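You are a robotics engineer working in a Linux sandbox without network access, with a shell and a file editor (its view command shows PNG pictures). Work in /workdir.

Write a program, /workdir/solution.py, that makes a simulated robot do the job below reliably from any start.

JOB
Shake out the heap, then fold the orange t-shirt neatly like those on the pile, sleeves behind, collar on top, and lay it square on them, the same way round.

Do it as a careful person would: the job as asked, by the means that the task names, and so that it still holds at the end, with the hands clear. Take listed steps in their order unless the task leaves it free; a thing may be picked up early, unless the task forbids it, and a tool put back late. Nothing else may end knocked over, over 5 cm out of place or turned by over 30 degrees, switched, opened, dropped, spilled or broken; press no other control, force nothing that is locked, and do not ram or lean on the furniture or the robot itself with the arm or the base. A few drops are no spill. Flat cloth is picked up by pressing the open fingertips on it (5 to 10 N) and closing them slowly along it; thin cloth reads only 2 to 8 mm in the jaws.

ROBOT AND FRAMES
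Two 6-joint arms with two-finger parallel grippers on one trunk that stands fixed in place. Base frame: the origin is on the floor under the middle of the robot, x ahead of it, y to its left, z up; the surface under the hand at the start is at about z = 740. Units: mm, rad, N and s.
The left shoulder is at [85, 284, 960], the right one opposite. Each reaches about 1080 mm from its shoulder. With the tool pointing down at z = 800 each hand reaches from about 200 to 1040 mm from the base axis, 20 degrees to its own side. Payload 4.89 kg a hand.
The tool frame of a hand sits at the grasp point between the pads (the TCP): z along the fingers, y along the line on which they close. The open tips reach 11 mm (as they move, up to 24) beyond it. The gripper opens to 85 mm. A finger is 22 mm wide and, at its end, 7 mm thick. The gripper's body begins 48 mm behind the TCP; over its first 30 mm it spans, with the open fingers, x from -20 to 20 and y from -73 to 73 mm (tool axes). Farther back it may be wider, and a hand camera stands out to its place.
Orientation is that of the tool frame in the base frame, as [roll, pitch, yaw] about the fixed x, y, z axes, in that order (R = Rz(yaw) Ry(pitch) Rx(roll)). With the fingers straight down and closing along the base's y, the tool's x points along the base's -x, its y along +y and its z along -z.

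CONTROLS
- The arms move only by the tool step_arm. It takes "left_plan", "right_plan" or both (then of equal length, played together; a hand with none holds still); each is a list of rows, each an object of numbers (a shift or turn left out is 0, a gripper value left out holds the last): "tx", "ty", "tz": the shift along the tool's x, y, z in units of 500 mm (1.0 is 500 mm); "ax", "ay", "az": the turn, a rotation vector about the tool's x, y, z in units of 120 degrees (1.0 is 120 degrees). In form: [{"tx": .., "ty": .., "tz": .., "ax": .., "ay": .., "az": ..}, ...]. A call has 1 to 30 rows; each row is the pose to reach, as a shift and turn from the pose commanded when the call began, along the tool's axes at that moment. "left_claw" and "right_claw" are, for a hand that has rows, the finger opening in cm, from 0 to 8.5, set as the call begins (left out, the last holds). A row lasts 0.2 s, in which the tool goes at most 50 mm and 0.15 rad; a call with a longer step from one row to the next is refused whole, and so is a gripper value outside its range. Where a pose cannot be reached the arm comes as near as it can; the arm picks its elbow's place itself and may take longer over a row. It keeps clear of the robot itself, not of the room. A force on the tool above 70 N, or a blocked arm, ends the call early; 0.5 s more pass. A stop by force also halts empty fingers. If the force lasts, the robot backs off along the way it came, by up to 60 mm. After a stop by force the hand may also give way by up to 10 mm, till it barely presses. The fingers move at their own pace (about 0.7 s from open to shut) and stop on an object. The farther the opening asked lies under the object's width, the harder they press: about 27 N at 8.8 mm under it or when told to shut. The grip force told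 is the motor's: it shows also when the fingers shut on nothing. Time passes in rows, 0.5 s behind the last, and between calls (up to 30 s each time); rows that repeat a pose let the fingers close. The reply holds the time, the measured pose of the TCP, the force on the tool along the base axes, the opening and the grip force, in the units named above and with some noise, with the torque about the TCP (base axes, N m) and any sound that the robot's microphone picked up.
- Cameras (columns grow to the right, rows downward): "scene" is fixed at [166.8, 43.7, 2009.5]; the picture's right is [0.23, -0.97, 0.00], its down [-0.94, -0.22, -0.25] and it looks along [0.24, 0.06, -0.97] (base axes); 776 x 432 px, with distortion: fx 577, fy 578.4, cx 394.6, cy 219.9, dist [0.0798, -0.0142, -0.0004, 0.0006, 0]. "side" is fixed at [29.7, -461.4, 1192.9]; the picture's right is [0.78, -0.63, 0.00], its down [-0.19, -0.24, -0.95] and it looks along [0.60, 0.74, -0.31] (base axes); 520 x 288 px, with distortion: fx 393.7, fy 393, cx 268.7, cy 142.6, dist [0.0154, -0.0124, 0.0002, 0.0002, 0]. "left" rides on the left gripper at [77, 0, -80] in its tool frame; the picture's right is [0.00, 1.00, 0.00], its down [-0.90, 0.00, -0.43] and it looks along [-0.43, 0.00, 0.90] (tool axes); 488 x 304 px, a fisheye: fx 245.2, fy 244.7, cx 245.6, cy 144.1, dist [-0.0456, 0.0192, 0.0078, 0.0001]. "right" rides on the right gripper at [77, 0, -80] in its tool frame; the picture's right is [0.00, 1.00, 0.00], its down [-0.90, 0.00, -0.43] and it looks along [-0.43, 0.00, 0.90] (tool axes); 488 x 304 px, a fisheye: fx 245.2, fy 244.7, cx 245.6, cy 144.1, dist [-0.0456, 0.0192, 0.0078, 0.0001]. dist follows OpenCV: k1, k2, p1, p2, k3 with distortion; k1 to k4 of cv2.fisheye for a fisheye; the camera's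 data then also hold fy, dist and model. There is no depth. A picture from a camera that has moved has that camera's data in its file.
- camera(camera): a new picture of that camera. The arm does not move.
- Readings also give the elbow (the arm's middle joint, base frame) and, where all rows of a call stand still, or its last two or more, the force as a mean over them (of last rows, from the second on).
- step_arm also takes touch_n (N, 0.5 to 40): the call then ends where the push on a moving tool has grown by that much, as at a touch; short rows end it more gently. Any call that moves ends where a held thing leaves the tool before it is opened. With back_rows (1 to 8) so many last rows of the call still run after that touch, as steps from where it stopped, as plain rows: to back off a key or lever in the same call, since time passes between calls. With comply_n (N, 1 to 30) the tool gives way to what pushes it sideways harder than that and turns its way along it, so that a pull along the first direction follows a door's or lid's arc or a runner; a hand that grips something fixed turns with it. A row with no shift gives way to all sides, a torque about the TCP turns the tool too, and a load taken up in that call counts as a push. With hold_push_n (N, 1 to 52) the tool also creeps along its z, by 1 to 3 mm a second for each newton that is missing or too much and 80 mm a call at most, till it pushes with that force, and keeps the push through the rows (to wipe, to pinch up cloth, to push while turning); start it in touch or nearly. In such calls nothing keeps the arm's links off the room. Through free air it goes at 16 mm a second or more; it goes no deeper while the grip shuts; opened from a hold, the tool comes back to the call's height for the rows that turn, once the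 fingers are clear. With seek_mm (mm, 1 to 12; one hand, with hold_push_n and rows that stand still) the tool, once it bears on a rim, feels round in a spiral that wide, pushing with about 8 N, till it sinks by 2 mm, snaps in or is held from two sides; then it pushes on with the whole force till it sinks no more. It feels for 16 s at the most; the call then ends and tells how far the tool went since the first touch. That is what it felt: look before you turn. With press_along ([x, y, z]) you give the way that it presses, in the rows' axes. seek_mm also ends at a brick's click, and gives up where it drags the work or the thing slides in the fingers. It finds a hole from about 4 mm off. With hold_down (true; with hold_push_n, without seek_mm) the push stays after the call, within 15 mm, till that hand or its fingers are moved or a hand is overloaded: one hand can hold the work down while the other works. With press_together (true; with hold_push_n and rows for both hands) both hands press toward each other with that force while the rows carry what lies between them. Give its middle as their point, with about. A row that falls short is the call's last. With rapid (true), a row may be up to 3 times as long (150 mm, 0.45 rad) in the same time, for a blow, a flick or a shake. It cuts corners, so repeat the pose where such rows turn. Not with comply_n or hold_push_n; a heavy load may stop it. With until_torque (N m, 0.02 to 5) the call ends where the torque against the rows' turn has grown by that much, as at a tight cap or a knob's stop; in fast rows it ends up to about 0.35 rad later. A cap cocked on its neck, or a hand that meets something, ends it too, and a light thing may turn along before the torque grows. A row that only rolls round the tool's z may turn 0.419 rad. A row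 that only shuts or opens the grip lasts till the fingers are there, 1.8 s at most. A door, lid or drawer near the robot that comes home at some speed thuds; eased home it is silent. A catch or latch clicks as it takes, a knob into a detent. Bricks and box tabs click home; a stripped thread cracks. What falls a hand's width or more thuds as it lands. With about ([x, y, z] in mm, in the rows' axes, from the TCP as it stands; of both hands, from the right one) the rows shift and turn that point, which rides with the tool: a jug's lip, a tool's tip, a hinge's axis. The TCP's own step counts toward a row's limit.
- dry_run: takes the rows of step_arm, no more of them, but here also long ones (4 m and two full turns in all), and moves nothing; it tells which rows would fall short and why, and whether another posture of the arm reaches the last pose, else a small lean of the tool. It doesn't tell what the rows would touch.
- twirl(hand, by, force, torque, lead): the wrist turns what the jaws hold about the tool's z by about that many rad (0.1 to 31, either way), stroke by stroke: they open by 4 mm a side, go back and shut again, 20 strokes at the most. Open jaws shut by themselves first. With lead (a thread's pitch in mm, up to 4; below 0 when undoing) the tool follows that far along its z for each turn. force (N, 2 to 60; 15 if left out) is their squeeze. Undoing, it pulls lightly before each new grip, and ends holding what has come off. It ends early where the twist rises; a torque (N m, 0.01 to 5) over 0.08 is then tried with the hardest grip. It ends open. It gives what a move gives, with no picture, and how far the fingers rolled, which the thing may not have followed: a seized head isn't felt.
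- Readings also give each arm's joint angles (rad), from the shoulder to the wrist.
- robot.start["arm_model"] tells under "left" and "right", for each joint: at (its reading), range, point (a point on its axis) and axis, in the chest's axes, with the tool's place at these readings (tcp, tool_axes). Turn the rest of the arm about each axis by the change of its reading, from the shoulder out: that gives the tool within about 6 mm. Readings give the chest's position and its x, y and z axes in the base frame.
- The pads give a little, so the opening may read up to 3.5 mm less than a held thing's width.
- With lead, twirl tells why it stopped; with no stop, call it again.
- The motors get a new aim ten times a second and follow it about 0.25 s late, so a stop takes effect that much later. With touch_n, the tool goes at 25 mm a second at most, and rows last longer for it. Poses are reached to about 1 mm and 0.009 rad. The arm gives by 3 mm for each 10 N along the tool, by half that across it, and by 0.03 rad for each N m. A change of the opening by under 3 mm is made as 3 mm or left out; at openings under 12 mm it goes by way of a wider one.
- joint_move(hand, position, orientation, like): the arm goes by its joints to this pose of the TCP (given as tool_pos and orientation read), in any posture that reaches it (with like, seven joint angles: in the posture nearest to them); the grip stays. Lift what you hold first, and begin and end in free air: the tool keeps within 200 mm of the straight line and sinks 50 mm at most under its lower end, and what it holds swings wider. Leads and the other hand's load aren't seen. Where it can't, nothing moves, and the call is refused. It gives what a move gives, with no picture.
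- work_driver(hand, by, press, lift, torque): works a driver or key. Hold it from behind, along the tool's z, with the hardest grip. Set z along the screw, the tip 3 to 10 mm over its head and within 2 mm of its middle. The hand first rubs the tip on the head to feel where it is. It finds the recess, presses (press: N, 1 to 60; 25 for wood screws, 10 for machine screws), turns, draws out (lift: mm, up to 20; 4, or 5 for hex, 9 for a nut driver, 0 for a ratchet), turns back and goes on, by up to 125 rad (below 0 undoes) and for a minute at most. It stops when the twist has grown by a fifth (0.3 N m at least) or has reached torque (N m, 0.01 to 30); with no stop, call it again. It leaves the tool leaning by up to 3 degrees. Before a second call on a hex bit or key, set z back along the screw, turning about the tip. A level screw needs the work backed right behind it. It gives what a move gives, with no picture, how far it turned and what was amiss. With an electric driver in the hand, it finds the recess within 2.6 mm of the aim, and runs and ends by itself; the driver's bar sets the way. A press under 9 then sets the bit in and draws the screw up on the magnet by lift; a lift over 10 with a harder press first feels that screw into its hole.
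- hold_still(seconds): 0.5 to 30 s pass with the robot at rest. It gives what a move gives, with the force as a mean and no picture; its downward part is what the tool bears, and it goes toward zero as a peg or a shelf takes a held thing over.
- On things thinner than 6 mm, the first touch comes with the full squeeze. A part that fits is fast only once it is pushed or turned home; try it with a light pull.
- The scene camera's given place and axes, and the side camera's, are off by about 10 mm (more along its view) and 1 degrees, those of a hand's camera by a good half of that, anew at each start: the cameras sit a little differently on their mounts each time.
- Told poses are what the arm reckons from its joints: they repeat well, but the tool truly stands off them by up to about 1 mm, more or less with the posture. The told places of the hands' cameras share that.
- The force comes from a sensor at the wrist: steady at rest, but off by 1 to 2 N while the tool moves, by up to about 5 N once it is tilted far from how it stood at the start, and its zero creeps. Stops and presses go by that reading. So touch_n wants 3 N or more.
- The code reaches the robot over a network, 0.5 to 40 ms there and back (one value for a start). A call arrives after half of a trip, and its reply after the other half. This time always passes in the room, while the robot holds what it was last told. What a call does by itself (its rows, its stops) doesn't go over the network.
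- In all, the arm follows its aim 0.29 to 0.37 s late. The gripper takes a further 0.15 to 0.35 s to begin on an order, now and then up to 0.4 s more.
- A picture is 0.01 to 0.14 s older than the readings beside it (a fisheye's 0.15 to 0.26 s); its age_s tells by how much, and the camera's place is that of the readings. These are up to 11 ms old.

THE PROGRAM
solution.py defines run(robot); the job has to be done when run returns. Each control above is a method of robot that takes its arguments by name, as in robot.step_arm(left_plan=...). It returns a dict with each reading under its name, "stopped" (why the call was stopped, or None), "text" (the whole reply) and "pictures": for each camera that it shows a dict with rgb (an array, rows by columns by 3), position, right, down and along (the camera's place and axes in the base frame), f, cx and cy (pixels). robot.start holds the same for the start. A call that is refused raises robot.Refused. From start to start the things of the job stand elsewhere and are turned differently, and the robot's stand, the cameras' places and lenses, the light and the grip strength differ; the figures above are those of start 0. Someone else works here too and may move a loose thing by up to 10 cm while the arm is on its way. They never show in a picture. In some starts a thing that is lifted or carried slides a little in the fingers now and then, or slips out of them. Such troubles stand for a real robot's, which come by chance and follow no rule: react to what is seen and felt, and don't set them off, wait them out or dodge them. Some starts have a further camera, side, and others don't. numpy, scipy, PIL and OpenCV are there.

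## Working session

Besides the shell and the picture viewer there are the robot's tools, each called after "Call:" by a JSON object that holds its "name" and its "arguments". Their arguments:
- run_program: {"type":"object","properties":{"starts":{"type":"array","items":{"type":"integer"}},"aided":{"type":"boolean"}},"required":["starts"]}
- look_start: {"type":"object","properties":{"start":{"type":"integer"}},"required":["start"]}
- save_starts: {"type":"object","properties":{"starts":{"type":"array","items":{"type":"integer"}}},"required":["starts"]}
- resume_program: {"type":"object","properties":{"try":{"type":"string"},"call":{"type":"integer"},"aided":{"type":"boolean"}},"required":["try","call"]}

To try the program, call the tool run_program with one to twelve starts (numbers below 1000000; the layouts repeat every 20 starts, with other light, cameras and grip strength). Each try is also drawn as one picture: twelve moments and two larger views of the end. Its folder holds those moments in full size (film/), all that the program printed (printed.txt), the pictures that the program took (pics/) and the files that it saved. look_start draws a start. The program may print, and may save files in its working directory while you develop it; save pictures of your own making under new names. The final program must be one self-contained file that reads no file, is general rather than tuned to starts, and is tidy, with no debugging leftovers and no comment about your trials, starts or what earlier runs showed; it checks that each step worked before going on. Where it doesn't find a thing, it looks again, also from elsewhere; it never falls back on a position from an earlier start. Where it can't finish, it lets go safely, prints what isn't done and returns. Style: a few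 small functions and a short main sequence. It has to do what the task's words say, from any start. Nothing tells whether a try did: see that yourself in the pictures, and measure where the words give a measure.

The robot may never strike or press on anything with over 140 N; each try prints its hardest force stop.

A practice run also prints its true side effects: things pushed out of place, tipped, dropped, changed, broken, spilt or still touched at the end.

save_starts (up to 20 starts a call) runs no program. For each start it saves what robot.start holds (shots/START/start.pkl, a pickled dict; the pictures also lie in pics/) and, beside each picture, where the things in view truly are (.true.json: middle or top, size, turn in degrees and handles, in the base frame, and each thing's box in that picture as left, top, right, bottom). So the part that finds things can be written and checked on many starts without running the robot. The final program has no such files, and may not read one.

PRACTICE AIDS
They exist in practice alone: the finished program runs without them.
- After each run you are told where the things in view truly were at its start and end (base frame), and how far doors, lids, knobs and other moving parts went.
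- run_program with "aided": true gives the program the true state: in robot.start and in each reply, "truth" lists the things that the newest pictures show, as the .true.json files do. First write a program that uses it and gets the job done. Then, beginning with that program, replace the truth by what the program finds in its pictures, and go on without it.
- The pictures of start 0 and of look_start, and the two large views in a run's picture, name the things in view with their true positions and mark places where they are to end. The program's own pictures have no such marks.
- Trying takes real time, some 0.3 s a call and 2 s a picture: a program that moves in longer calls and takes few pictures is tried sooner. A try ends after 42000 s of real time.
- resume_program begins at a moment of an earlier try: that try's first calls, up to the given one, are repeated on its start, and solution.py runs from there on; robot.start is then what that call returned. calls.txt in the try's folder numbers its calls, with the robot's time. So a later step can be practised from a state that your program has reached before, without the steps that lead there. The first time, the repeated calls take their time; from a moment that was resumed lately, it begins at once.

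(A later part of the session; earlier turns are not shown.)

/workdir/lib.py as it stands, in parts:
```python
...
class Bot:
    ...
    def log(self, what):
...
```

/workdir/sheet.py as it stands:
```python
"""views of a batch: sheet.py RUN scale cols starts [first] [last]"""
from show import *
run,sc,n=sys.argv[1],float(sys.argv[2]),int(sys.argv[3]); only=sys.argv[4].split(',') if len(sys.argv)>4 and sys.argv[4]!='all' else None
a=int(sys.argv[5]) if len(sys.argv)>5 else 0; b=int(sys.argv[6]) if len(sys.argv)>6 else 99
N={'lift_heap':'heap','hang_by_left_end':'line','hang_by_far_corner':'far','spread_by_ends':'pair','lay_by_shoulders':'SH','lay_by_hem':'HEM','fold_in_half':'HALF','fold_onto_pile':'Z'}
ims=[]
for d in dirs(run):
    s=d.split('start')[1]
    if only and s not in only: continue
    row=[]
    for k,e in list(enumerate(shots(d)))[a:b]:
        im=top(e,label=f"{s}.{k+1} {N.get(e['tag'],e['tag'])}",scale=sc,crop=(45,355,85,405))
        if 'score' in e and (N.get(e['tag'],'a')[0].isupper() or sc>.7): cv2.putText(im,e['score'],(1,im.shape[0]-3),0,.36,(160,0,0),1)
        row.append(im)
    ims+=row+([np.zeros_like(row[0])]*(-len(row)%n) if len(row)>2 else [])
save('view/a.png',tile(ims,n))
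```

Call:
{"name": "run_program", "arguments": {"starts": [32,33,34,35,36,37,38,39,40,41,42,43], "aided": true}}

```text
start 32: the program ran to its end; ended at 414 s after 258 calls; force stops 0; side effects: none; picture: runs/028_start32/film.png
truly, at the start (base frame, mm): orange t-shirt middle [500.0, 57.0, 772.0], its own corners (two of the hem, then the upper outer ends) [[512.0, -6.0, 741.0], [499.0, 68.0, 741.0], [555.0, 164.0, 741.0], [580.0, 32.0, 741.0]], the middle of its top edge [587.0, 138.0, 743.0], 18% lying open; folded orange t-shirt middle [451.0, -332.0, 800.0], turned -90.0 degrees; folded orange t-shirt middle [456.0, -337.0, 779.0], turned -89.0 degrees; folded orange t-shirt middle [459.0, -333.0, 758.0], turned -91.0 degrees; shirt board middle [456.0, -335.0, 744.0], turned -90.0 degrees
truly, at the end (base frame, mm): orange t-shirt middle [447.0, -336.0, 822.0], its own corners (two of the hem, then the upper outer ends) [[568.0, -283.0, 814.0], [562.0, -388.0, 812.0], [473.0, -326.0, 811.0], [452.0, -368.0, 830.0]], the middle of its top edge [560.0, -327.0, 817.0], 29% lying open; folded orange t-shirt middle [452.0, -332.0, 800.0], turned -90.0 degrees; folded orange t-shirt middle [456.0, -337.0, 779.0], turned -89.0 degrees; folded orange t-shirt middle [459.0, -333.0, 758.0], turned -91.0 degrees; shirt board middle [456.0, -335.0, 744.0], turned -90.0 degrees
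Done: the shirt lies folded on the pile.

start 33: the program ran to its end; ended at 294 s after 182 calls; force stops 0; side effects: none; picture: runs/028_start33/film.png
truly, at the start (base frame, mm): orange t-shirt middle [508.0, 81.0, 770.0], its own corners (two of the hem, then the upper outer ends) [[553.0, 148.0, 742.0], [485.0, 101.0, 744.0], [431.0, 121.0, 741.0], [610.0, 104.0, 741.0]], the middle of its top edge [452.0, -3.0, 749.0], 17% lying open; folded orange t-shirt middle [451.0, -332.0, 800.0], turned -90.0 degrees; folded orange t-shirt middle [456.0, -337.0, 779.0], turned -89.0 degrees; folded orange t-shirt middle [459.0, -333.0, 758.0], turned -91.0 degrees; shirt board middle [456.0, -335.0, 744.0], turned -90.0 degrees
truly, at the end (base frame, mm): orange t-shirt middle [444.0, -334.0, 820.0], its own corners (two of the hem, then the upper outer ends) [[561.0, -274.0, 812.0], [551.0, -349.0, 812.0], [458.0, -311.0, 811.0], [479.0, -363.0, 820.0]], the middle of its top edge [566.0, -331.0, 817.0], 29% lying open; folded orange t-shirt middle [452.0, -332.0, 800.0], turned -90.0 degrees; folded orange t-shirt middle [456.0, -337.0, 779.0], turned -89.0 degrees; folded orange t-shirt middle [459.0, -333.0, 758.0], turned -91.0 degrees; shirt board middle [456.0, -335.0, 744.0], turned -90.0 degrees
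Done: the shirt lies folded on the pile.

start 34: the program ran to its end; ended at 380 s after 233 calls; force stops 0; side effects: none; picture: runs/028_start34/film.png
truly, at the start (base frame, mm): orange t-shirt middle [515.0, 92.0, 772.0], its own corners (two of the hem, then the upper outer ends) [[514.0, 156.0, 741.0], [515.0, 81.0, 741.0], [443.0, -4.0, 741.0], [440.0, 130.0, 741.0]], the middle of its top edge [416.0, 26.0, 743.0], 18% lying open; folded orange t-shirt middle [448.0, -333.0, 800.0], turned -89.0 degrees; folded orange t-shirt middle [454.0, -338.0, 779.0], turned -88.0 degrees; folded orange t-shirt middle [456.0, -334.0, 758.0], turned -91.0 degrees; shirt board middle [453.0, -336.0, 744.0], turned -90.0 degrees
truly, at the end (base frame, mm): orange t-shirt middle [442.0, -340.0, 821.0], its own corners (two of the hem, then the upper outer ends) [[549.0, -294.0, 812.0], [535.0, -353.0, 812.0], [462.0, -327.0, 811.0], [462.0, -372.0, 825.0]], the middle of its top edge [575.0, -329.0, 813.0], 29% lying open; folded orange t-shirt middle [448.0, -333.0, 800.0], turned -89.0 degrees; folded orange t-shirt middle [454.0, -338.0, 779.0], turned -88.0 degrees; folded orange t-shirt middle [456.0, -334.0, 758.0], turned -91.0 degrees; shirt board middle [453.0, -336.0, 744.0], turned -90.0 degrees
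Done: the shirt lies folded on the pile.

start 35: the program ran to its end; ended at 1001 s after 584 calls; force stops 0; side effects: none; picture: runs/028_start35/film.png
truly, at the start (base frame, mm): orange t-shirt middle [490.0, 64.0, 772.0], its own corners (two of the hem, then the upper outer ends) [[460.0, 8.0, 741.0], [496.0, 74.0, 741.0], [600.0, 114.0, 741.0], [537.0, -5.0, 741.0]], the middle of its top edge [608.0, 74.0, 743.0], 18% lying open; folded orange t-shirt middle [466.0, -333.0, 800.0], turned -91.0 degrees; folded orange t-shirt middle [469.0, -339.0, 779.0], turned -90.0 degrees; folded orange t-shirt middle [473.0, -335.0, 758.0], turned -92.0 degrees; shirt board middle [470.0, -336.0, 744.0], turned -91.0 degrees
truly, at the end (base frame, mm): orange t-shirt middle [467.0, -333.0, 822.0], its own corners (two of the hem, then the upper outer ends) [[565.0, -301.0, 812.0], [574.0, -378.0, 815.0], [482.0, -349.0, 811.0], [485.0, -361.0, 830.0]], the middle of its top edge [595.0, -330.0, 813.0], 30% lying open; folded orange t-shirt middle [466.0, -332.0, 800.0], turned -91.0 degrees; folded orange t-shirt middle [469.0, -339.0, 779.0], turned -90.0 degrees; folded orange t-shirt middle [474.0, -335.0, 758.0], turned -92.0 degrees; shirt board middle [470.0, -336.0, 744.0], turned -91.0 degrees
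Done: the shirt lies folded on the pile.

start 36: the program ran to its end; ended at 356 s after 227 calls; force stops 0; side effects: none; picture: runs/028_start36/film.png
truly, at the start (base frame, mm): orange t-shirt middle [512.0, 78.0, 770.0], its own corners (two of the hem, then the upper outer ends) [[591.0, 91.0, 742.0], [510.0, 108.0, 744.0], [487.0, 161.0, 741.0], [599.0, 20.0, 741.0]], the middle of its top edge [412.0, 60.0, 749.0], 18% lying open; folded orange t-shirt middle [451.0, -332.0, 800.0], turned -90.0 degrees; folded orange t-shirt middle [456.0, -337.0, 779.0], turned -89.0 degrees; folded orange t-shirt middle [459.0, -333.0, 758.0], turned -91.0 degrees; shirt board middle [456.0, -335.0, 744.0], turned -90.0 degrees
truly, at the end (base frame, mm): orange t-shirt middle [439.0, -331.0, 822.0], its own corners (two of the hem, then the upper outer ends) [[554.0, -269.0, 812.0], [547.0, -337.0, 811.0], [461.0, -331.0, 811.0], [452.0, -353.0, 833.0]], the middle of its top edge [565.0, -341.0, 816.0], 28% lying open; folded orange t-shirt middle [452.0, -332.0, 800.0], turned -90.0 degrees; folded orange t-shirt middle [457.0, -337.0, 779.0], turned -89.0 degrees; folded orange t-shirt middle [459.0, -333.0, 758.0], turned -91.0 degrees; shirt board middle [456.0, -335.0, 744.0], turned -90.0 degrees
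Done: the shirt lies folded on the pile.

start 37: the program ran to its end; ended at 1264 s after 740 calls; force stops 0; side effects: none; picture: runs/028_start37/film.png
truly, at the start (base frame, mm): orange t-shirt middle [509.0, 69.0, 770.0], its own corners (two of the hem, then the upper outer ends) [[520.0, -11.0, 742.0], [539.0, 70.0, 744.0], [593.0, 92.0, 741.0], [449.0, -17.0, 741.0]], the middle of its top edge [493.0, 169.0, 749.0], 18% lying open; folded orange t-shirt middle [478.0, -333.0, 800.0], turned -85.0 degrees; folded orange t-shirt middle [485.0, -334.0, 779.0], turned -84.0 degrees; folded orange t-shirt middle [490.0, -330.0, 758.0], turned -87.0 degrees; shirt board middle [483.0, -335.0, 744.0], turned -86.0 degrees
truly, at the end (base frame, mm): orange t-shirt middle [468.0, -338.0, 821.0], its own corners (two of the hem, then the upper outer ends) [[599.0, -280.0, 802.0], [577.0, -354.0, 812.0], [470.0, -347.0, 812.0], [493.0, -365.0, 828.0]], the middle of its top edge [577.0, -335.0, 820.0], 30% lying open; folded orange t-shirt middle [479.0, -333.0, 800.0], turned -85.0 degrees; folded orange t-shirt middle [485.0, -334.0, 779.0], turned -84.0 degrees; folded orange t-shirt middle [490.0, -330.0, 758.0], turned -87.0 degrees; shirt board middle [483.0, -335.0, 744.0], turned -86.0 degrees
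Done: the shirt lies folded on the pile.

start 38: the program ran to its end; ended at 393 s after 244 calls; force stops 0; side effects: none; picture: runs/028_start38/film.png
truly, at the start (base frame, mm): orange t-shirt middle [490.0, 86.0, 772.0], its own corners (two of the hem, then the upper outer ends) [[426.0, 92.0, 741.0], [501.0, 84.0, 741.0], [577.0, 3.0, 741.0], [443.0, 16.0, 741.0]], the middle of its top edge [544.0, -20.0, 743.0], 18% lying open; folded orange t-shirt middle [490.0, -333.0, 800.0], turned -82.0 degrees; folded orange t-shirt middle [497.0, -333.0, 779.0], turned -81.0 degrees; folded orange t-shirt middle [502.0, -327.0, 758.0], turned -84.0 degrees; shirt board middle [495.0, -335.0, 744.0], turned -82.0 degrees
truly, at the end (base frame, mm): orange t-shirt middle [480.0, -334.0, 820.0], its own corners (two of the hem, then the upper outer ends) [[582.0, -280.0, 821.0], [594.0, -370.0, 812.0], [494.0, -320.0, 811.0], [494.0, -355.0, 819.0]], the middle of its top edge [595.0, -314.0, 817.0], 31% lying open; folded orange t-shirt middle [490.0, -330.0, 800.0], turned -82.0 degrees; folded orange t-shirt middle [497.0, -331.0, 779.0], turned -81.0 degrees; folded orange t-shirt middle [501.0, -325.0, 758.0], turned -84.0 degrees; shirt board middle [495.0, -335.0, 744.0], turned -82.0 degrees
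Done: the shirt lies folded on the pile.

start 39: the program ran to its end; ended at 598 s after 351 calls; force stops 0; side effects: none; picture: runs/028_start39/film.png
truly, at the start (base frame, mm): orange t-shirt middle [488.0, 82.0, 772.0], its own corners (two of the hem, then the upper outer ends) [[424.0, 73.0, 741.0], [499.0, 83.0, 741.0], [592.0, 22.0, 741.0], [459.0, 3.0, 741.0]], the middle of its top edge [566.0, -8.0, 743.0], 18% lying open; folded orange t-shirt middle [483.0, -334.0, 800.0], turned -83.0 degrees; folded orange t-shirt middle [489.0, -334.0, 779.0], turned -81.0 degrees; folded orange t-shirt middle [494.0, -328.0, 758.0], turned -84.0 degrees; shirt board middle [488.0, -336.0, 744.0], turned -83.0 degrees
truly, at the end (base frame, mm): orange t-shirt middle [478.0, -337.0, 821.0], its own corners (two of the hem, then the upper outer ends) [[598.0, -290.0, 812.0], [602.0, -358.0, 812.0], [502.0, -324.0, 811.0], [482.0, -378.0, 819.0]], the middle of its top edge [590.0, -313.0, 818.0], 28% lying open; folded orange t-shirt middle [483.0, -334.0, 800.0], turned -83.0 degrees; folded orange t-shirt middle [489.0, -334.0, 779.0], turned -81.0 degrees; folded orange t-shirt middle [494.0, -328.0, 758.0], turned -84.0 degrees; shirt board middle [488.0, -336.0, 744.0], turned -83.0 degrees
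Done: the shirt lies folded on the pile.

start 40: the program ran to its end; ended at 450 s after 264 calls; force stops 0; side effects: none; picture: runs/028_start40/film.png
truly, at the start (base frame, mm): orange t-shirt middle [488.0, 82.0, 772.0], its own corners (two of the hem, then the upper outer ends) [[424.0, 73.0, 741.0], [499.0, 83.0, 741.0], [592.0, 22.0, 741.0], [459.0, 3.0, 741.0]], the middle of its top edge [565.0, -9.0, 743.0], 18% lying open; folded orange t-shirt middle [469.0, -333.0, 800.0], turned -92.0 degrees; folded orange t-shirt middle [471.0, -340.0, 779.0], turned -90.0 degrees; folded orange t-shirt middle [477.0, -336.0, 758.0], turned -93.0 degrees; shirt board middle [473.0, -336.0, 744.0], turned -92.0 degrees
truly, at the end (base frame, mm): orange t-shirt middle [466.0, -336.0, 822.0], its own corners (two of the hem, then the upper outer ends) [[584.0, -271.0, 811.0], [573.0, -331.0, 811.0], [462.0, -321.0, 811.0], [508.0, -334.0, 823.0]], the middle of its top edge [586.0, -350.0, 822.0], 28% lying open; folded orange t-shirt middle [469.0, -333.0, 800.0], turned -92.0 degrees; folded orange t-shirt middle [471.0, -340.0, 779.0], turned -90.0 degrees; folded orange t-shirt middle [477.0, -336.0, 758.0], turned -93.0 degrees; shirt board middle [473.0, -336.0, 744.0], turned -92.0 degrees
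Done: the shirt lies folded on the pile.

start 41: the program ran to its end; ended at 330 s after 207 calls; force stops 0; side effects: none; picture: runs/028_start41/film.png
truly, at the start (base frame, mm): orange t-shirt middle [506.0, 56.0, 772.0], its own corners (two of the hem, then the upper outer ends) [[538.0, 0.0, 741.0], [501.0, 66.0, 741.0], [524.0, 175.0, 741.0], [590.0, 57.0, 741.0]], the middle of its top edge [562.0, 161.0, 743.0], 18% lying open; folded orange t-shirt middle [439.0, -333.0, 800.0], turned -93.0 degrees; folded orange t-shirt middle [441.0, -341.0, 779.0], turned -91.0 degrees; folded orange t-shirt middle [447.0, -337.0, 758.0], turned -94.0 degrees; shirt board middle [444.0, -337.0, 744.0], turned -93.0 degrees
truly, at the end (base frame, mm): orange t-shirt middle [435.0, -335.0, 821.0], its own corners (two of the hem, then the upper outer ends) [[544.0, -304.0, 814.0], [543.0, -386.0, 812.0], [459.0, -322.0, 811.0], [450.0, -363.0, 820.0]], the middle of its top edge [555.0, -329.0, 815.0], 30% lying open; folded orange t-shirt middle [439.0, -333.0, 800.0], turned -93.0 degrees; folded orange t-shirt middle [441.0, -341.0, 779.0], turned -91.0 degrees; folded orange t-shirt middle [447.0, -337.0, 758.0], turned -94.0 degrees; shirt board middle [444.0, -337.0, 744.0], turned -93.0 degrees
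Done: the shirt lies folded on the pile.

start 42: the program ran to its end; ended at 332 s after 208 calls; force stops 0; side effects: none; picture: runs/028_start42/film.png
truly, at the start (base frame, mm): orange t-shirt middle [523.0, 84.0, 772.0], its own corners (two of the hem, then the upper outer ends) [[558.0, 138.0, 741.0], [516.0, 75.0, 741.0], [409.0, 45.0, 741.0], [482.0, 158.0, 741.0]], the middle of its top edge [404.0, 85.0, 743.0], 18% lying open; folded orange t-shirt middle [437.0, -335.0, 800.0], turned -88.0 degrees; folded orange t-shirt middle [443.0, -339.0, 779.0], turned -87.0 degrees; folded orange t-shirt middle [446.0, -334.0, 758.0], turned -90.0 degrees; shirt board middle [441.0, -337.0, 744.0], turned -88.0 degrees
truly, at the end (base frame, mm): orange t-shirt middle [429.0, -335.0, 822.0], its own corners (two of the hem, then the upper outer ends) [[548.0, -305.0, 812.0], [541.0, -371.0, 811.0], [456.0, -314.0, 811.0], [434.0, -363.0, 822.0]], the middle of its top edge [544.0, -322.0, 821.0], 29% lying open; folded orange t-shirt middle [437.0, -334.0, 800.0], turned -88.0 degrees; folded orange t-shirt middle [443.0, -338.0, 779.0], turned -87.0 degrees; folded orange t-shirt middle [446.0, -334.0, 758.0], turned -90.0 degrees; shirt board middle [441.0, -337.0, 744.0], turned -88.0 degrees
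Done: the shirt lies folded on the pile.

start 43: the program ran to its end; ended at 294 s after 182 calls; force stops 0; side effects: none; picture: runs/028_start43/film.png
truly, at the start (base frame, mm): orange t-shirt middle [491.0, 87.0, 772.0], its own corners (two of the hem, then the upper outer ends) [[427.0, 98.0, 741.0], [502.0, 85.0, 741.0], [573.0, -1.0, 741.0], [440.0, 20.0, 741.0]], the middle of its top edge [538.0, -22.0, 743.0], 18% lying open; folded orange t-shirt middle [456.0, -334.0, 800.0], turned -85.0 degrees; folded orange t-shirt middle [462.0, -336.0, 779.0], turned -84.0 degrees; folded orange t-shirt middle [468.0, -331.0, 758.0], turned -87.0 degrees; shirt board middle [461.0, -337.0, 744.0], turned -86.0 degrees
truly, at the end (base frame, mm): orange t-shirt middle [451.0, -336.0, 822.0], its own corners (two of the hem, then the upper outer ends) [[567.0, -308.0, 812.0], [556.0, -362.0, 812.0], [466.0, -348.0, 811.0], [481.0, -362.0, 829.0]], the middle of its top edge [574.0, -331.0, 825.0], 28% lying open; folded orange t-shirt middle [456.0, -334.0, 800.0], turned -85.0 degrees; folded orange t-shirt middle [463.0, -336.0, 779.0], turned -84.0 degrees; folded orange t-shirt middle [468.0, -331.0, 758.0], turned -87.0 degrees; shirt board middle [461.0, -337.0, 744.0], turned -86.0 degrees
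Done: the shirt lies folded on the pile.
```

```bash
cd /workdir && cat > seq.sh <<'EOF'
for d in runs/$1_start*; do echo -n "${d##*start}: "; grep -h "VIEW\|SETB\|CLEAR" $d/log.txt | awk '{print ($1=="VIEW")?$4:($1=="CLEAR"?"CLEAR":"!")}' | sed 's/lift_heap/heap/;s/hang_by_left_end/line/;s/hang_by_far_corner/far/;s/spread_by_ends/pair/;s/lay_by_shoulders/SH/;s/lay_by_hem/HEM/;s/fold_in_half/HALF/;s/fold_onto_pile/Z/' | tr '\n' ' '; echo; done
EOF
sh seq.sh 028; python ends.py 028; python edges.py 028; grep "NEAT\|SETB\|SHORT" runs/028_start*/log.txt | cut -c15-150
```

```text
32: heap line line line line pair SH HEM SH HEM HALF Z 
33: heap line pair SH HEM HALF Z 
34: heap line pair SH HEM SH HEM SH HALF Z 
35: heap line line pair far pair far line line line line line pair HEM HEM SH HEM HALF Z ! Z CLEAR heap line pair far pair SH HEM HALF Z 
36: heap line pair far line pair SH HEM HALF Z 
37: heap line line pair SH HEM SH HEM HALF Z ! Z CLEAR heap line line pair far line line pair SH HEM ! SH ! HEM ! SH ! HEM ! far pair far pair far line line pair far pair far pair SH HEM HALF Z 
38: heap line line pair SH HEM SH HEM SH HALF Z 
39: heap line line line pair SH HEM SH HALF SH far line line pair SH HEM HALF Z 
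40: heap line line pair SH HEM SH HEM SH HEM HALF Z 
41: heap line line line pair SH HEM HALF Z 
42: heap line pair SH HEM SH HEM HALF Z ! 
43: heap line pair SH HEM HALF Z 
  32 seen far/near/left/right -0 -2 -2 7 h50/95 [20. 29.] top 32 corners [[-118 96] [-110 -87] [105 -108] [118 101]] neck [108.   5.] own [[116 49] [110 -56] [21 6] [0 -36]]
  33 seen far/near/left/right 2 2 3 2 h50/95 [18. 23.] top 31 corners [[-121 102] [-124 -94] [106 -104] [105 101]] neck [114.   1.] own [[109 58] [99 -17] [6 21] [27 -31]]
  34 seen far/near/left/right 9 5 -3 8 h50/95 [20. 32.] top 38 corners [[-122 101] [-92 -105] [103 -117] [115 91]] neck [127.   2.] own [[102 37] [87 -22] [14 6] [13 -39]]
  35 seen far/near/left/right 11 0 5 12 h50/95 [24. 36.] top 47 corners [[-124 96] [-92 -94] [124 -104] [124 94]] neck [129.   4.] own [[98 33] [109 -44] [16 -17] [20 -29]]
  36 seen far/near/left/right -0 10 8 -9 h50/95 [22. 35.] top 33 corners [[-132 -77] [109 -91] [99 106] [-129 103]] neck [113.  -9.] own [[102 63] [95 -5] [9 1] [0 -21]]
  37 seen far/near/left/right 2 12 -1 8 h50/95 [24. 30.] top 31 corners [[-116 99] [-133 -86] [118 -103] [127 95]] neck [ 97. -11.] own [[124 42] [96 -29] [-10 -13] [11 -33]]
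  38 seen far/near/left/right -6 4 3 9 h50/95 [18. 24.] top 29 corners [[-121 100] [-104 -118] [110 -100] [117 100]] neck [106.   1.] own [[98 37] [97 -54] [5 9] [0 -25]]
  39 seen far/near/left/right 2 -1 -1 3 h50/95 [22. 29.] top 30 corners [[-117 99] [-112 -96] [119 -102] [120 99]] neck [109.   8.] own [[120 30] [115 -38] [20 8] [-6 -44]]
  40 seen far/near/left/right 4 2 12 4 h50/95 [24. 35.] top 37 corners [[-121 -75] [120 -99] [107 101] [-105 102]] neck [118. -13.] own [[113 66] [104 6] [-7 12] [39 0]]
  41 seen far/near/left/right 6 3 2 10 h50/95 [18. 28.] top 33 corners [[-124 102] [-81 -113] [124 -100] [109 106]] neck [116.  10.] own [[103 34] [107 -47] [19 12] [13 -29]]
  42 seen far/near/left/right -2 4 3 3 h50/95 [20. 30.] top 48 corners [[-114 102] [-106 -97] [108 -103] [120 98]] neck [107.   8.] own [[112 25] [103 -41] [20 19] [-4 -29]]
  43 seen far/near/left/right 2 -1 -5 -0 h50/95 [22. 34.] top 37 corners [[-117 96] [-119 -83] [115 -96] [115 94]] neck [118.  -7.] own [[113 16] [97 -37] [9 -15] [22 -30]]
 32 x451 yaw  0 R -18 -12  -6   0   2   8 | L  -6  -4  -2 | near  -4  -8  -6 | far  -5  -3  -6 | top 32 flank 177 205 207 205 179 
 33 x451 yaw  0 R -10  -6  -2  -2   0   2 | L   0   2   2 | near  -5  -6   0 | far -13 -10 -13 | top 31 flank 172 187 186 184 180 
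 34 x448 yaw  1 R  -8   0   4   6   8   4 | L  -4  -4  -6 | near   0   2   2 | far -10   2  -6 | top 38 flank 166 201 218 223 180 
 35 x466 yaw -1 R  12  10  12  12  14  12 | L   6   4   4 | near  -4  -9  -9 | far  -2  -1   0 | top 39 flank 176 217 221 220 182 unpatted
 35 x466 yaw -1 R -16  -6   2   6   8  10 | L   2   4   2 | near  -2  -6 -16 | far  -3   4  -5 | top 47 flank 173 174 186 198 173 
 36 x451 yaw  0 R -22 -18 -12 -10 -10  -8 | L   6   4   0 | near   1   3   8 | far -14 -10 -10 | top 33 flank 170 235 260 213 184 
 37 x478 yaw  5 R  -6  16   4   6   8  10 | L   0   4   4 | near  -6  -8 -15 | far  -4  -2  -2 | top 44 flank 178 227 225 212 189 unpatted
 37 x479 yaw  5 R  -8  -4   0   4   6   2 | L  -4  -4  -6 | near   0   2  11 | far   1  -3  -9 | top 31 flank 180 189 206 223 178 
 38 x490 yaw  8 R   6   8   8   6   8   6 | L   2   0   2 | near   2   1  -4 | far -11  -7 -15 | top 29 flank 164 180 194 204 172 
 39 x483 yaw  7 R  -8  -4   0   2   2   2 | L  -4  -4  -2 | near  -2  -4  -3 | far  -5  -9  -5 | top 30 flank 181 199 210 215 195 
 40 x469 yaw -2 R -10  -6  -2   0   0   4 | L  -4   4  10 | near  -7  -5   1 | far -10  -5  -5 | top 37 flank 189 216 240 236 186 
 41 x439 yaw -3 R -18   8   6   2   6   8 | L  -4   0   0 | near   1  -7 -14 | far -14  -9  -3 | top 33 flank 179 210 219 213 183 
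 42 x437 yaw  2 R  -8  -4   0   2   2  -2 | L   2   2   0 | near  -4  -1   3 | far  -3 -10 -15 | top 48 flank 175 195 217 235 190 
 43 x456 yaw  5 R -16 -12  -6  -4  -2  -2 | L -10  -8  -6 | near  -8  -6  -2 | far  -8  -4  -7 | top 37 flank 179 189 204 215 184 
mean [-9 -2  1  2  4  4 -1  0  0 -3 -4 -3 -7 -5 -7 36]
sd   [9 9 6 5 6 6 4 4 4 3 4 8 5 4 4 6]
32/log.txt:NEAT [13.0, -15.0, -0.0, -1.0, 4444.0, 3692.0] [[12.0, 8.0], [8.0, 13.0]]
33/log.txt:NEAT [11.0, -15.0, 3.0, -1.0, 4348.0, 3516.0] [[11.0, 10.0], [11.0, 11.0]]
34/log.txt:NEAT [18.0, -14.0, 0.0, 0.0, 4044.0, 3352.0] [[18.0, 4.0], [14.0, 14.0]]
35/log.txt:SETBACK the fingers caught too little cloth
35/log.txt:NEAT [23.0, -5.0, -2.0, 2.0, 4152.0, 3476.0] [[18.0, 17.0], [2.0, 23.0]]
35/log.txt:NEAT [21.0, -7.0, 5.0, 0.0, 4444.0, 3576.0] [[21.0, 10.0], [7.0, 17.0]]
36/log.txt:NEAT [16.0, -20.0, -3.0, -1.0, 4252.0, 3296.0] [[7.0, 13.0], [16.0, -4.0]]
37/log.txt:SETBACK the fingers caught too little cloth
37/log.txt:NEAT [27.0, -11.0, -9.0, 4.0, 4076.0, 3108.0] [[13.0, 14.0], [4.0, 27.0]]
37/log.txt:SHORT [[551.0, 35.0, 812.0, 92.0, 0.0, 0.0]] _wrist_torque: [0.0, 0.03, -0.01] right_grip_width: 28.5 right_finger_force: 0.0
37/log.txt:SETBACK an arm stopped short
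37/log.txt:SHORT [[480.0, 360.0, 1200.0, 0.0, 0.0, 0.0]] rm; short by 69.0 mm and 0.0 rad) right_tool_pos: [550.5, 33.6, 852.7] right_or
37/log.txt:SETBACK the cloth is out of reach there
37/log.txt:SETBACK too little of the edge shows
37/log.txt:SETBACK the cloth is out of reach there
37/log.txt:SHORT [[549.0, 35.0, 812.0, 92.0, 0.0, 0.0]] st_torque: [0.05, 0.12, 0.01] right_grip_width: 28.1 right_finger_force: 0.1 rig
37/log.txt:SETBACK an arm stopped short
37/log.txt:SHORT [[480.0, 360.0, 1200.0, 0.0, 0.0, 0.0]] ; short by 68.0 mm and 0.0 rad) right_tool_pos: [547.8, 19.4, 856.3] right_orie
37/log.txt:NEAT [16.0, -25.0, 0.0, -2.0, 4200.0, 1264.0] [[10.0, 7.0], [16.0, 10.0]]
38/log.txt:NEAT [15.0, -10.0, 6.0, 1.0, 4360.0, 3324.0] [[7.0, 12.0], [12.0, 15.0]]
39/log.txt:NEAT [14.0, -10.0, 1.0, -0.0, 4200.0, 3068.0] [[14.0, 5.0], [4.0, 8.0]]
40/log.txt:NEAT [17.0, -15.0, -3.0, -0.0, 3792.0, 2828.0] [[12.0, 17.0], [8.0, 8.0]]
41/log.txt:NEAT [20.0, -11.0, 5.0, 3.0, 4172.0, 3240.0] [[15.0, 7.0], [13.0, 20.0]]
42/log.txt:SHORT [[504.0, -255.0, 849.0, 91.0, 0.0, -20.0]] : [-1.3, 0.0, 0.2] right_wrist_torque: [0.01, -0.2, 0.08] right_grip_width: 
42/log.txt:SETBACK stopped in row 3 (right hand): the held thing left the tool; the commanded pose is now the measured one
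42/log.txt:NEAT [13.0, -17.0, 7.0, -2.0, 4124.0, 3144.0] [[9.0, 12.0], [13.0, 8.0]]
43/log.txt:NEAT [10.0, -17.0, -1.0, -0.0, 4316.0, 2844.0] [[10.0, 5.0], [8.0, 3.0]]
```

View /workdir/view/e.png

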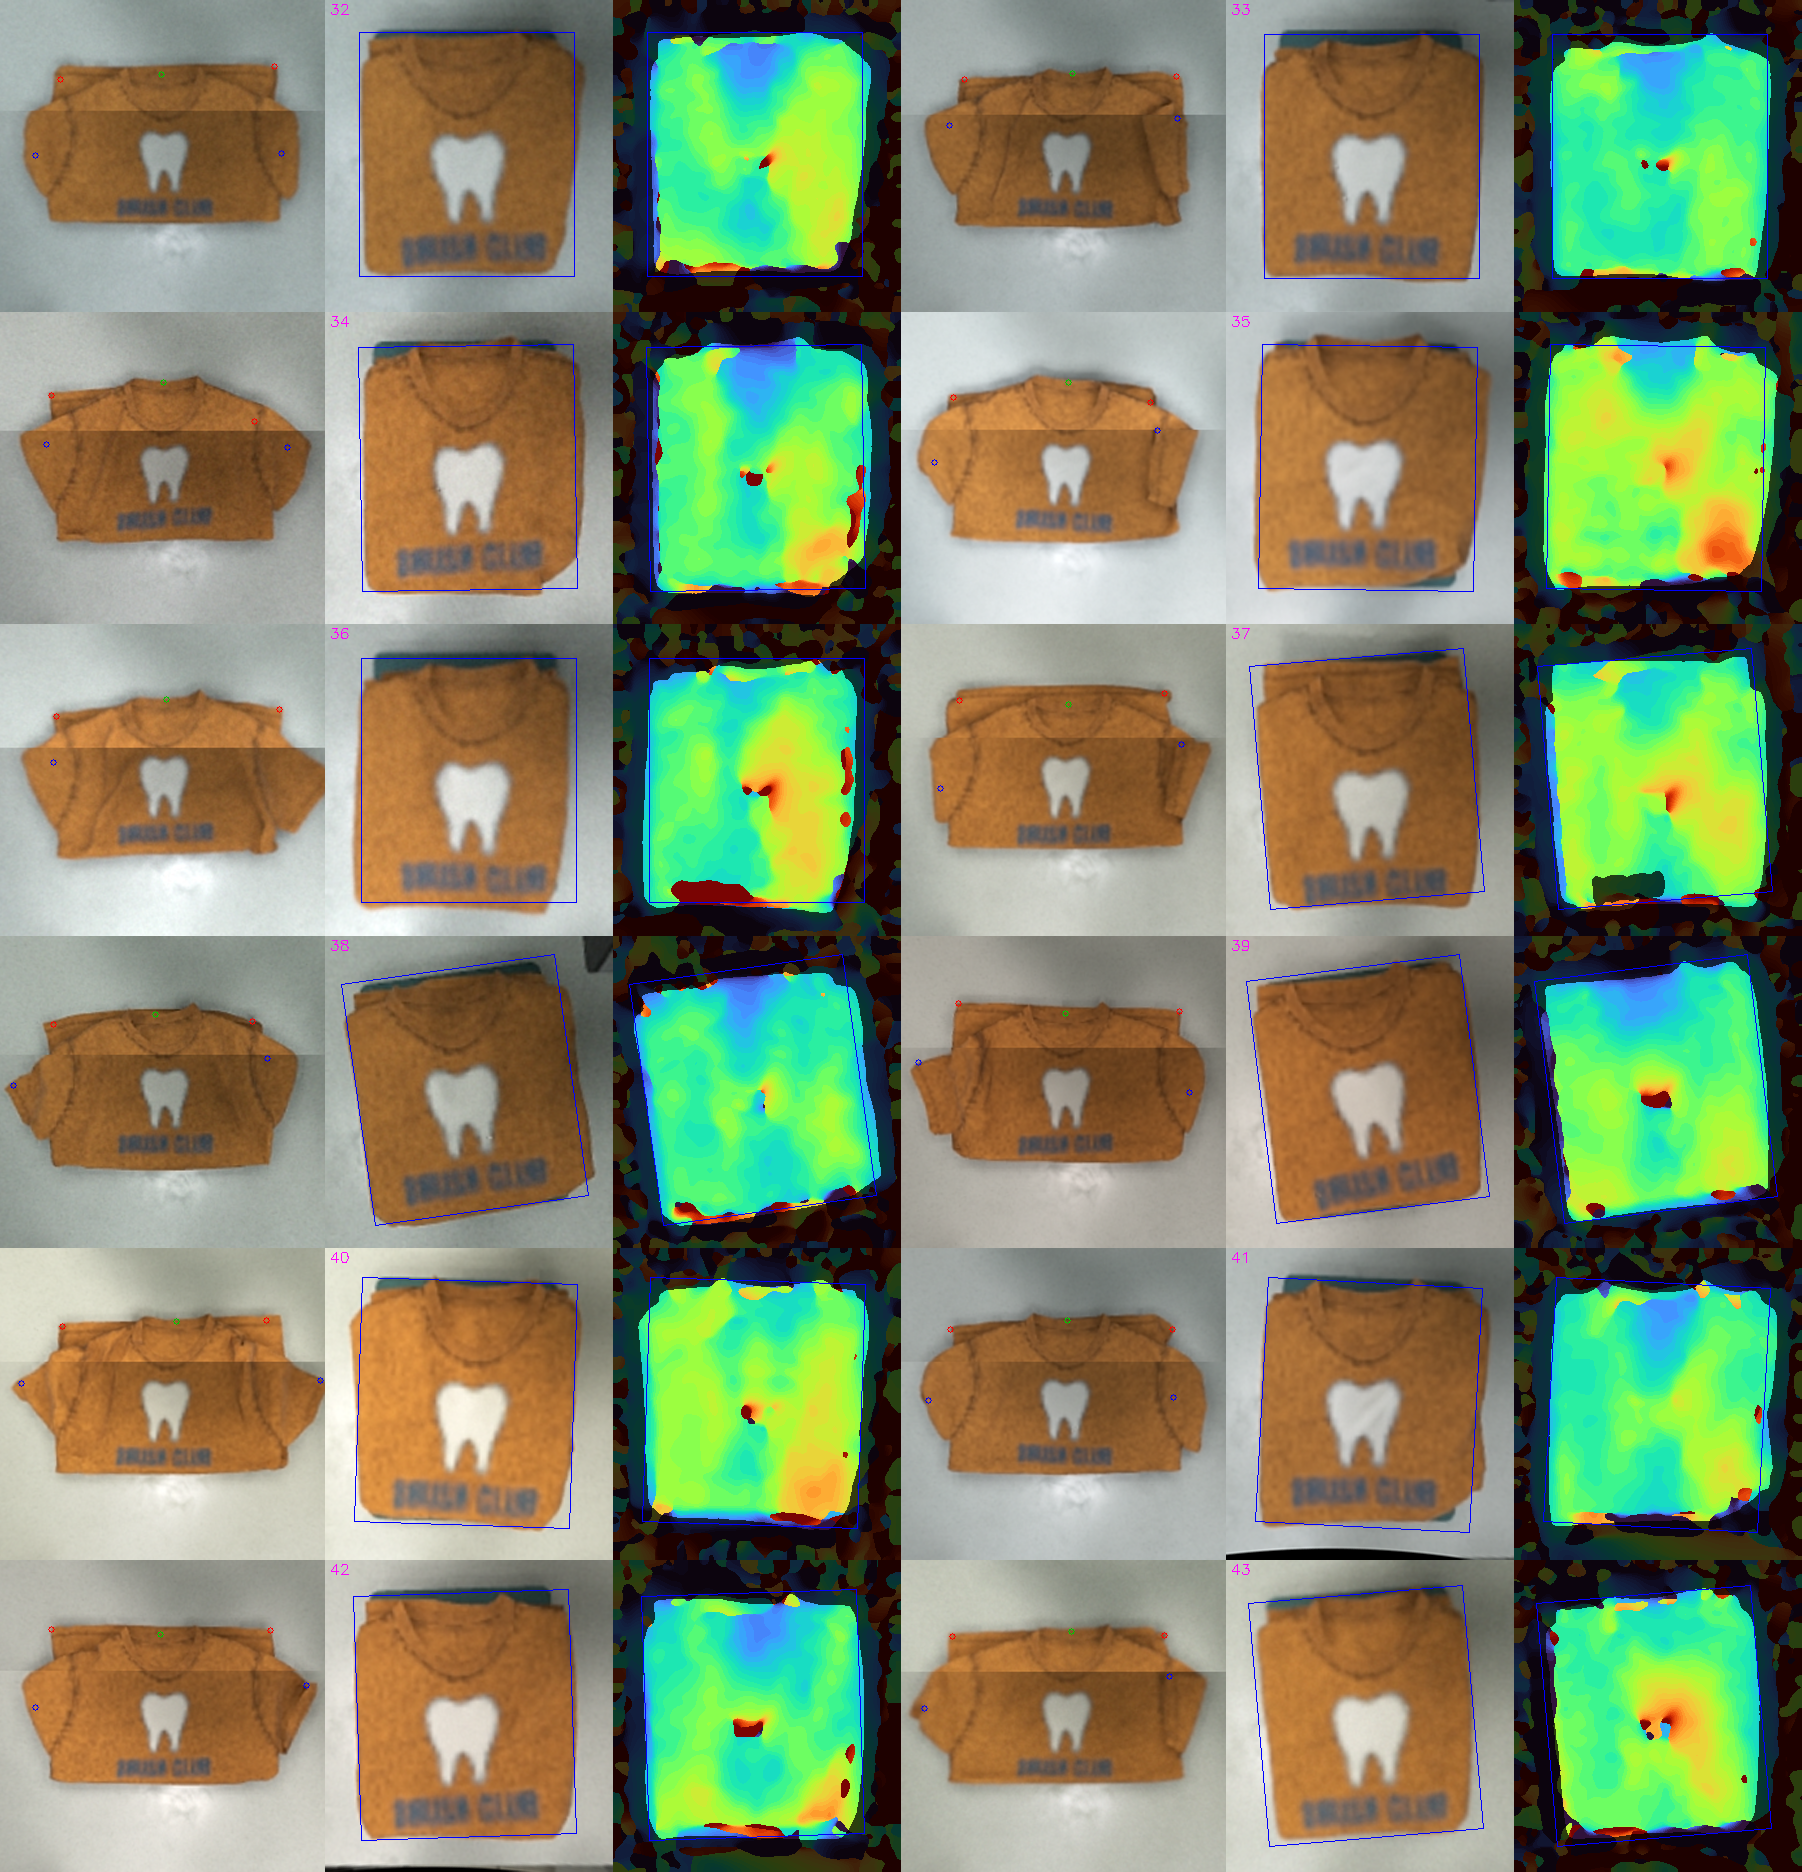

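```bash
cd /workdir && grep -n -B22 -A8 -m1 "SHORT" runs/028_start42/log.txt | sed 's/ | l \[[^|]*|/ |/; s/C\[\[.*open/open/' | cut -c1-190; echo; grep -h "VIEW\|SETB" runs/028_start37/log.txt | sed -n 22,34p | cut -c1-130; grep -B8 -A3 -m1 "SHORT" runs/028_start37/log.txt | grep -v "^  *C" | cut -c1-600; python sheet.py 028 0.55 8 37,39,35
```

```text
369-[2835.1s t=300.1] step 7 None {'rapid': True}  | r [315, -216, 905, 1, 9, -20] F[-0.7, 0.1, -0.4] w32.1
370-       open 0.29 top 858.0
371-[2836.2s t=301.8] step 5 None {'rapid': True}  | r [480, -301, 1150, 0, 0, 0] F[-0.1, 0.1, -0.7] w32.1
372-       open 0.29 top 858.0
373-[2837.6s t=303.6] step 3 85 {'rapid': True}  | r [520, -300, 1130, 0, -15, 0] F[-0.5, 0.2, 0.2] w85.2
374-       open 0.29 top 858.0
375-[2838.2s t=303.6] camera  | r [520, -300, 1130, 0, -15, 0] F[-0.5, 0.2, 0.2] w85.2
376-       open 0.29 top 858.0
377-[2845.0s t=306.4] step 8 40 {'rapid': True}  | r [348, -261, 850, 91, 0, -20] F[-1.2, 0.2, 1.6] w40.8
378-       open 0.29 top 857.0
379-[2866.0s t=307.6] step 2 None {'touch_n': 7} stopped in row 2 (right hand): the force on the tool changed by as much as was asked; the  | r [349, -261, 844, 91, 0, -20] F[-1.6, 0.3, 4.7]
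380-       open 0.29 top 857.0
381-[2878.8s t=308.4] step 1 None {}  | r [348, -261, 844, 91, 0, -20] F[-1.8, 0.1, 4.4] w40.5
382-       open 0.29 top 857.0
383-[2900.4s t=310.0] step 4 40 {'rapid': True}  | r [433, -257, 848, 91, 0, -20] F[-1.0, 0.2, 0.4] w40.5
384-       open 0.29 top 858.0
385-[2921.4s t=311.2] step 2 None {'touch_n': 7} stopped in row 2 (right hand): the force on the tool changed by as much as was asked; the  | r [434, -257, 843, 91, 0, -20] F[-1.6, 0.6, 4.7]
386-       open 0.29 top 859.0
387-[2944.8s t=312.6] step 1 None {}  | r [435, -256, 843, 91, 0, -20] F[-0.3, 0.3, 2.9] w40.5
388-       open 0.29 top 859.0
389-[2960.0s t=313.7] step 4 40 {'rapid': True} stopped in row 3 (right hand): the held thing left the tool; the commanded pose is now the | r [496, -256, 889, 91, -1, -20] F[-1.3, 0.0, 0.2]
390-       open 0.29 top 858.0
391:SHORT [[504.0, -255.0, 849.0, 91.0, 0.0, -20.0]] : [-1.3, 0.0, 0.2] right_wrist_torque: [0.01, -0.2, 0.08] right_grip_width: 39.9 right_finger_force: 0.1 right_joint angles: [0.243, 0.19
392-SETBACK stopped in row 3 (right hand): the held thing left the tool; the commanded pose is now the measured one
393-[2962.2s t=315.3] step 1 40 {}  | r [496, -256, 889, 91, -1, -20] F[-1.3, 0.3, -0.2] w39.9
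394-       open 0.29 top 858.0
395-[2962.8s t=316.3] step 2 None {'rapid': True}  | r [496, -256, 889, 91, -1, -20] F[-1.4, 0.3, 0.0] w39.9
396-       open 0.29 top 858.0
397-[2963.3s t=317.1] step 1 40 {}  | r [496, -256, 889, 91, -1, -20] F[-1.3, 0.2, -0.4] w39.9
398-       open 0.29 top 858.0
399-[2964.5s t=319.1] step 7 None {'rapid': True}  | r [480, -300, 1150, 0, 0, 0] F[-0.6, 0.1, -1.1] w39.9

VIEW 22 t687 lay_by_hem c0 s4 l7 d45 h14 A116 P5.5 L443 turn92 (-4, [0, 156, 166], [0, 103, 131], [74, 350])
SETBACK an arm stopped short
VIEW 23 t703 lay_by_shoulders c0 s3 l5 d47 h13 A116 P5.5 L445 turn92 (-4, [0, 157, 167], [0, 104, 132], [73, 349])
SETBACK the cloth is out of reach there
VIEW 24 t714 lay_by_hem c0 s4 l6 d47 h15 A117 P5.5 L448 turn92 (-3, [0, 157, 167], [0, 104, 132], [75, 349])
SETBACK too little of the edge shows
VIEW 25 t723 lay_by_shoulders c0 s3 l6 d46 h14 A116 P5.5 L446 turn92 (-4, [0, 158, 167], [0, 104, 132], [73, 349])
SETBACK the cloth is out of reach there
VIEW 26 t732 lay_by_hem c0 s4 l7 d46 h14 A116 P5.5 L445 turn92 (-4, [0, 158, 168], [0, 104, 131], [74, 349])
SETBACK an arm stopped short
VIEW 27 t748 hang_by_far_corner c0 s5 l6 d47 h15 A117 P5.6 L447 turn93 (-4, [0, 158, 167], [0, 106, 134], [73, 351])
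VIEW 28 t773 spread_by_ends c21 s20 l20 d0 h0 A82 P2.5 L486 turn-38 
VIEW 29 t804 hang_by_far_corner c32 s81 l31 d0 h0 A110 P6.9 L500 turn44 (-2, [124, 120, 120], [92, 155, 198], [182, 298])
VIEW 22 t687 lay_by_hem c0 s4 l7 d45 h14 A116 P5.5 L443 turn92 (-4, [0, 156, 166], [0, 103, 131], [74, 350])
[5502.5s t=688.9] step 4 None {'rapid': True}  | l [480, 360, 1199, 0, 0, 0] F[-0.3, 0.0, -0.2] w85.0 | r [479, -299, 1150, 0, 0, 0] F[0.6, 0.8, 1.2] w84.6
[5504.1s t=691.3] step 9 28 {'rapid': True}  | l [372, 2, 811, 92, 0, 0] F[-0.2, 0.7, 0.7] w27.7 | r [480, -300, 1151, 0, 0, 0] F[0.6, 0.7, 1.2] w84.6
[5505.8s t=693.9] step 9 28 {'rapid': True}  | l [371, 2, 811, 92, 0, 0] F[0.0, 0.6, -0.2] w27.7 | r [550, 34, 852, 92, 0, 0] F[0.3, 0.2, 1.0] w28.5
SHORT [[551.0, 35.0, 812.0, 92.0, 0.0, 0.0]] _wrist_torque: [0.0, 0.03, -0.01] right_grip_width: 28.5 right_finger_force: 0.0 right_joint angles: [0.545, 0.578, 0.0, 1.593, 2.168, 1.573, -1.059] right_elbow: [255.1, -294.1, 1315.9] right hand out of reach, approached as far as the arm can: row 9 (row 9: the arm would meet the other arm; short by 40.0 mm and 0.0 rad) right joints allow a turn about the tool's z of: [4.014, -1.92] chest position: [0.1, -0.1, 960.0] chest axes: [[1.0, 0.0001, 0.0], [-0.0001, 1.0, -0.0001], [0.0, 0.0001, 1.0]]
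SETBACK an arm stopped short
[5506.7s t=695.2] step 1 40 {}  | l [371, 2, 811, 92, 0, 0] F[0.1, 0.7, -0.2] w39.8 | r [550, 34, 853, 92, 0, 0] F[0.3, -0.2, 0.9] w28.5
```

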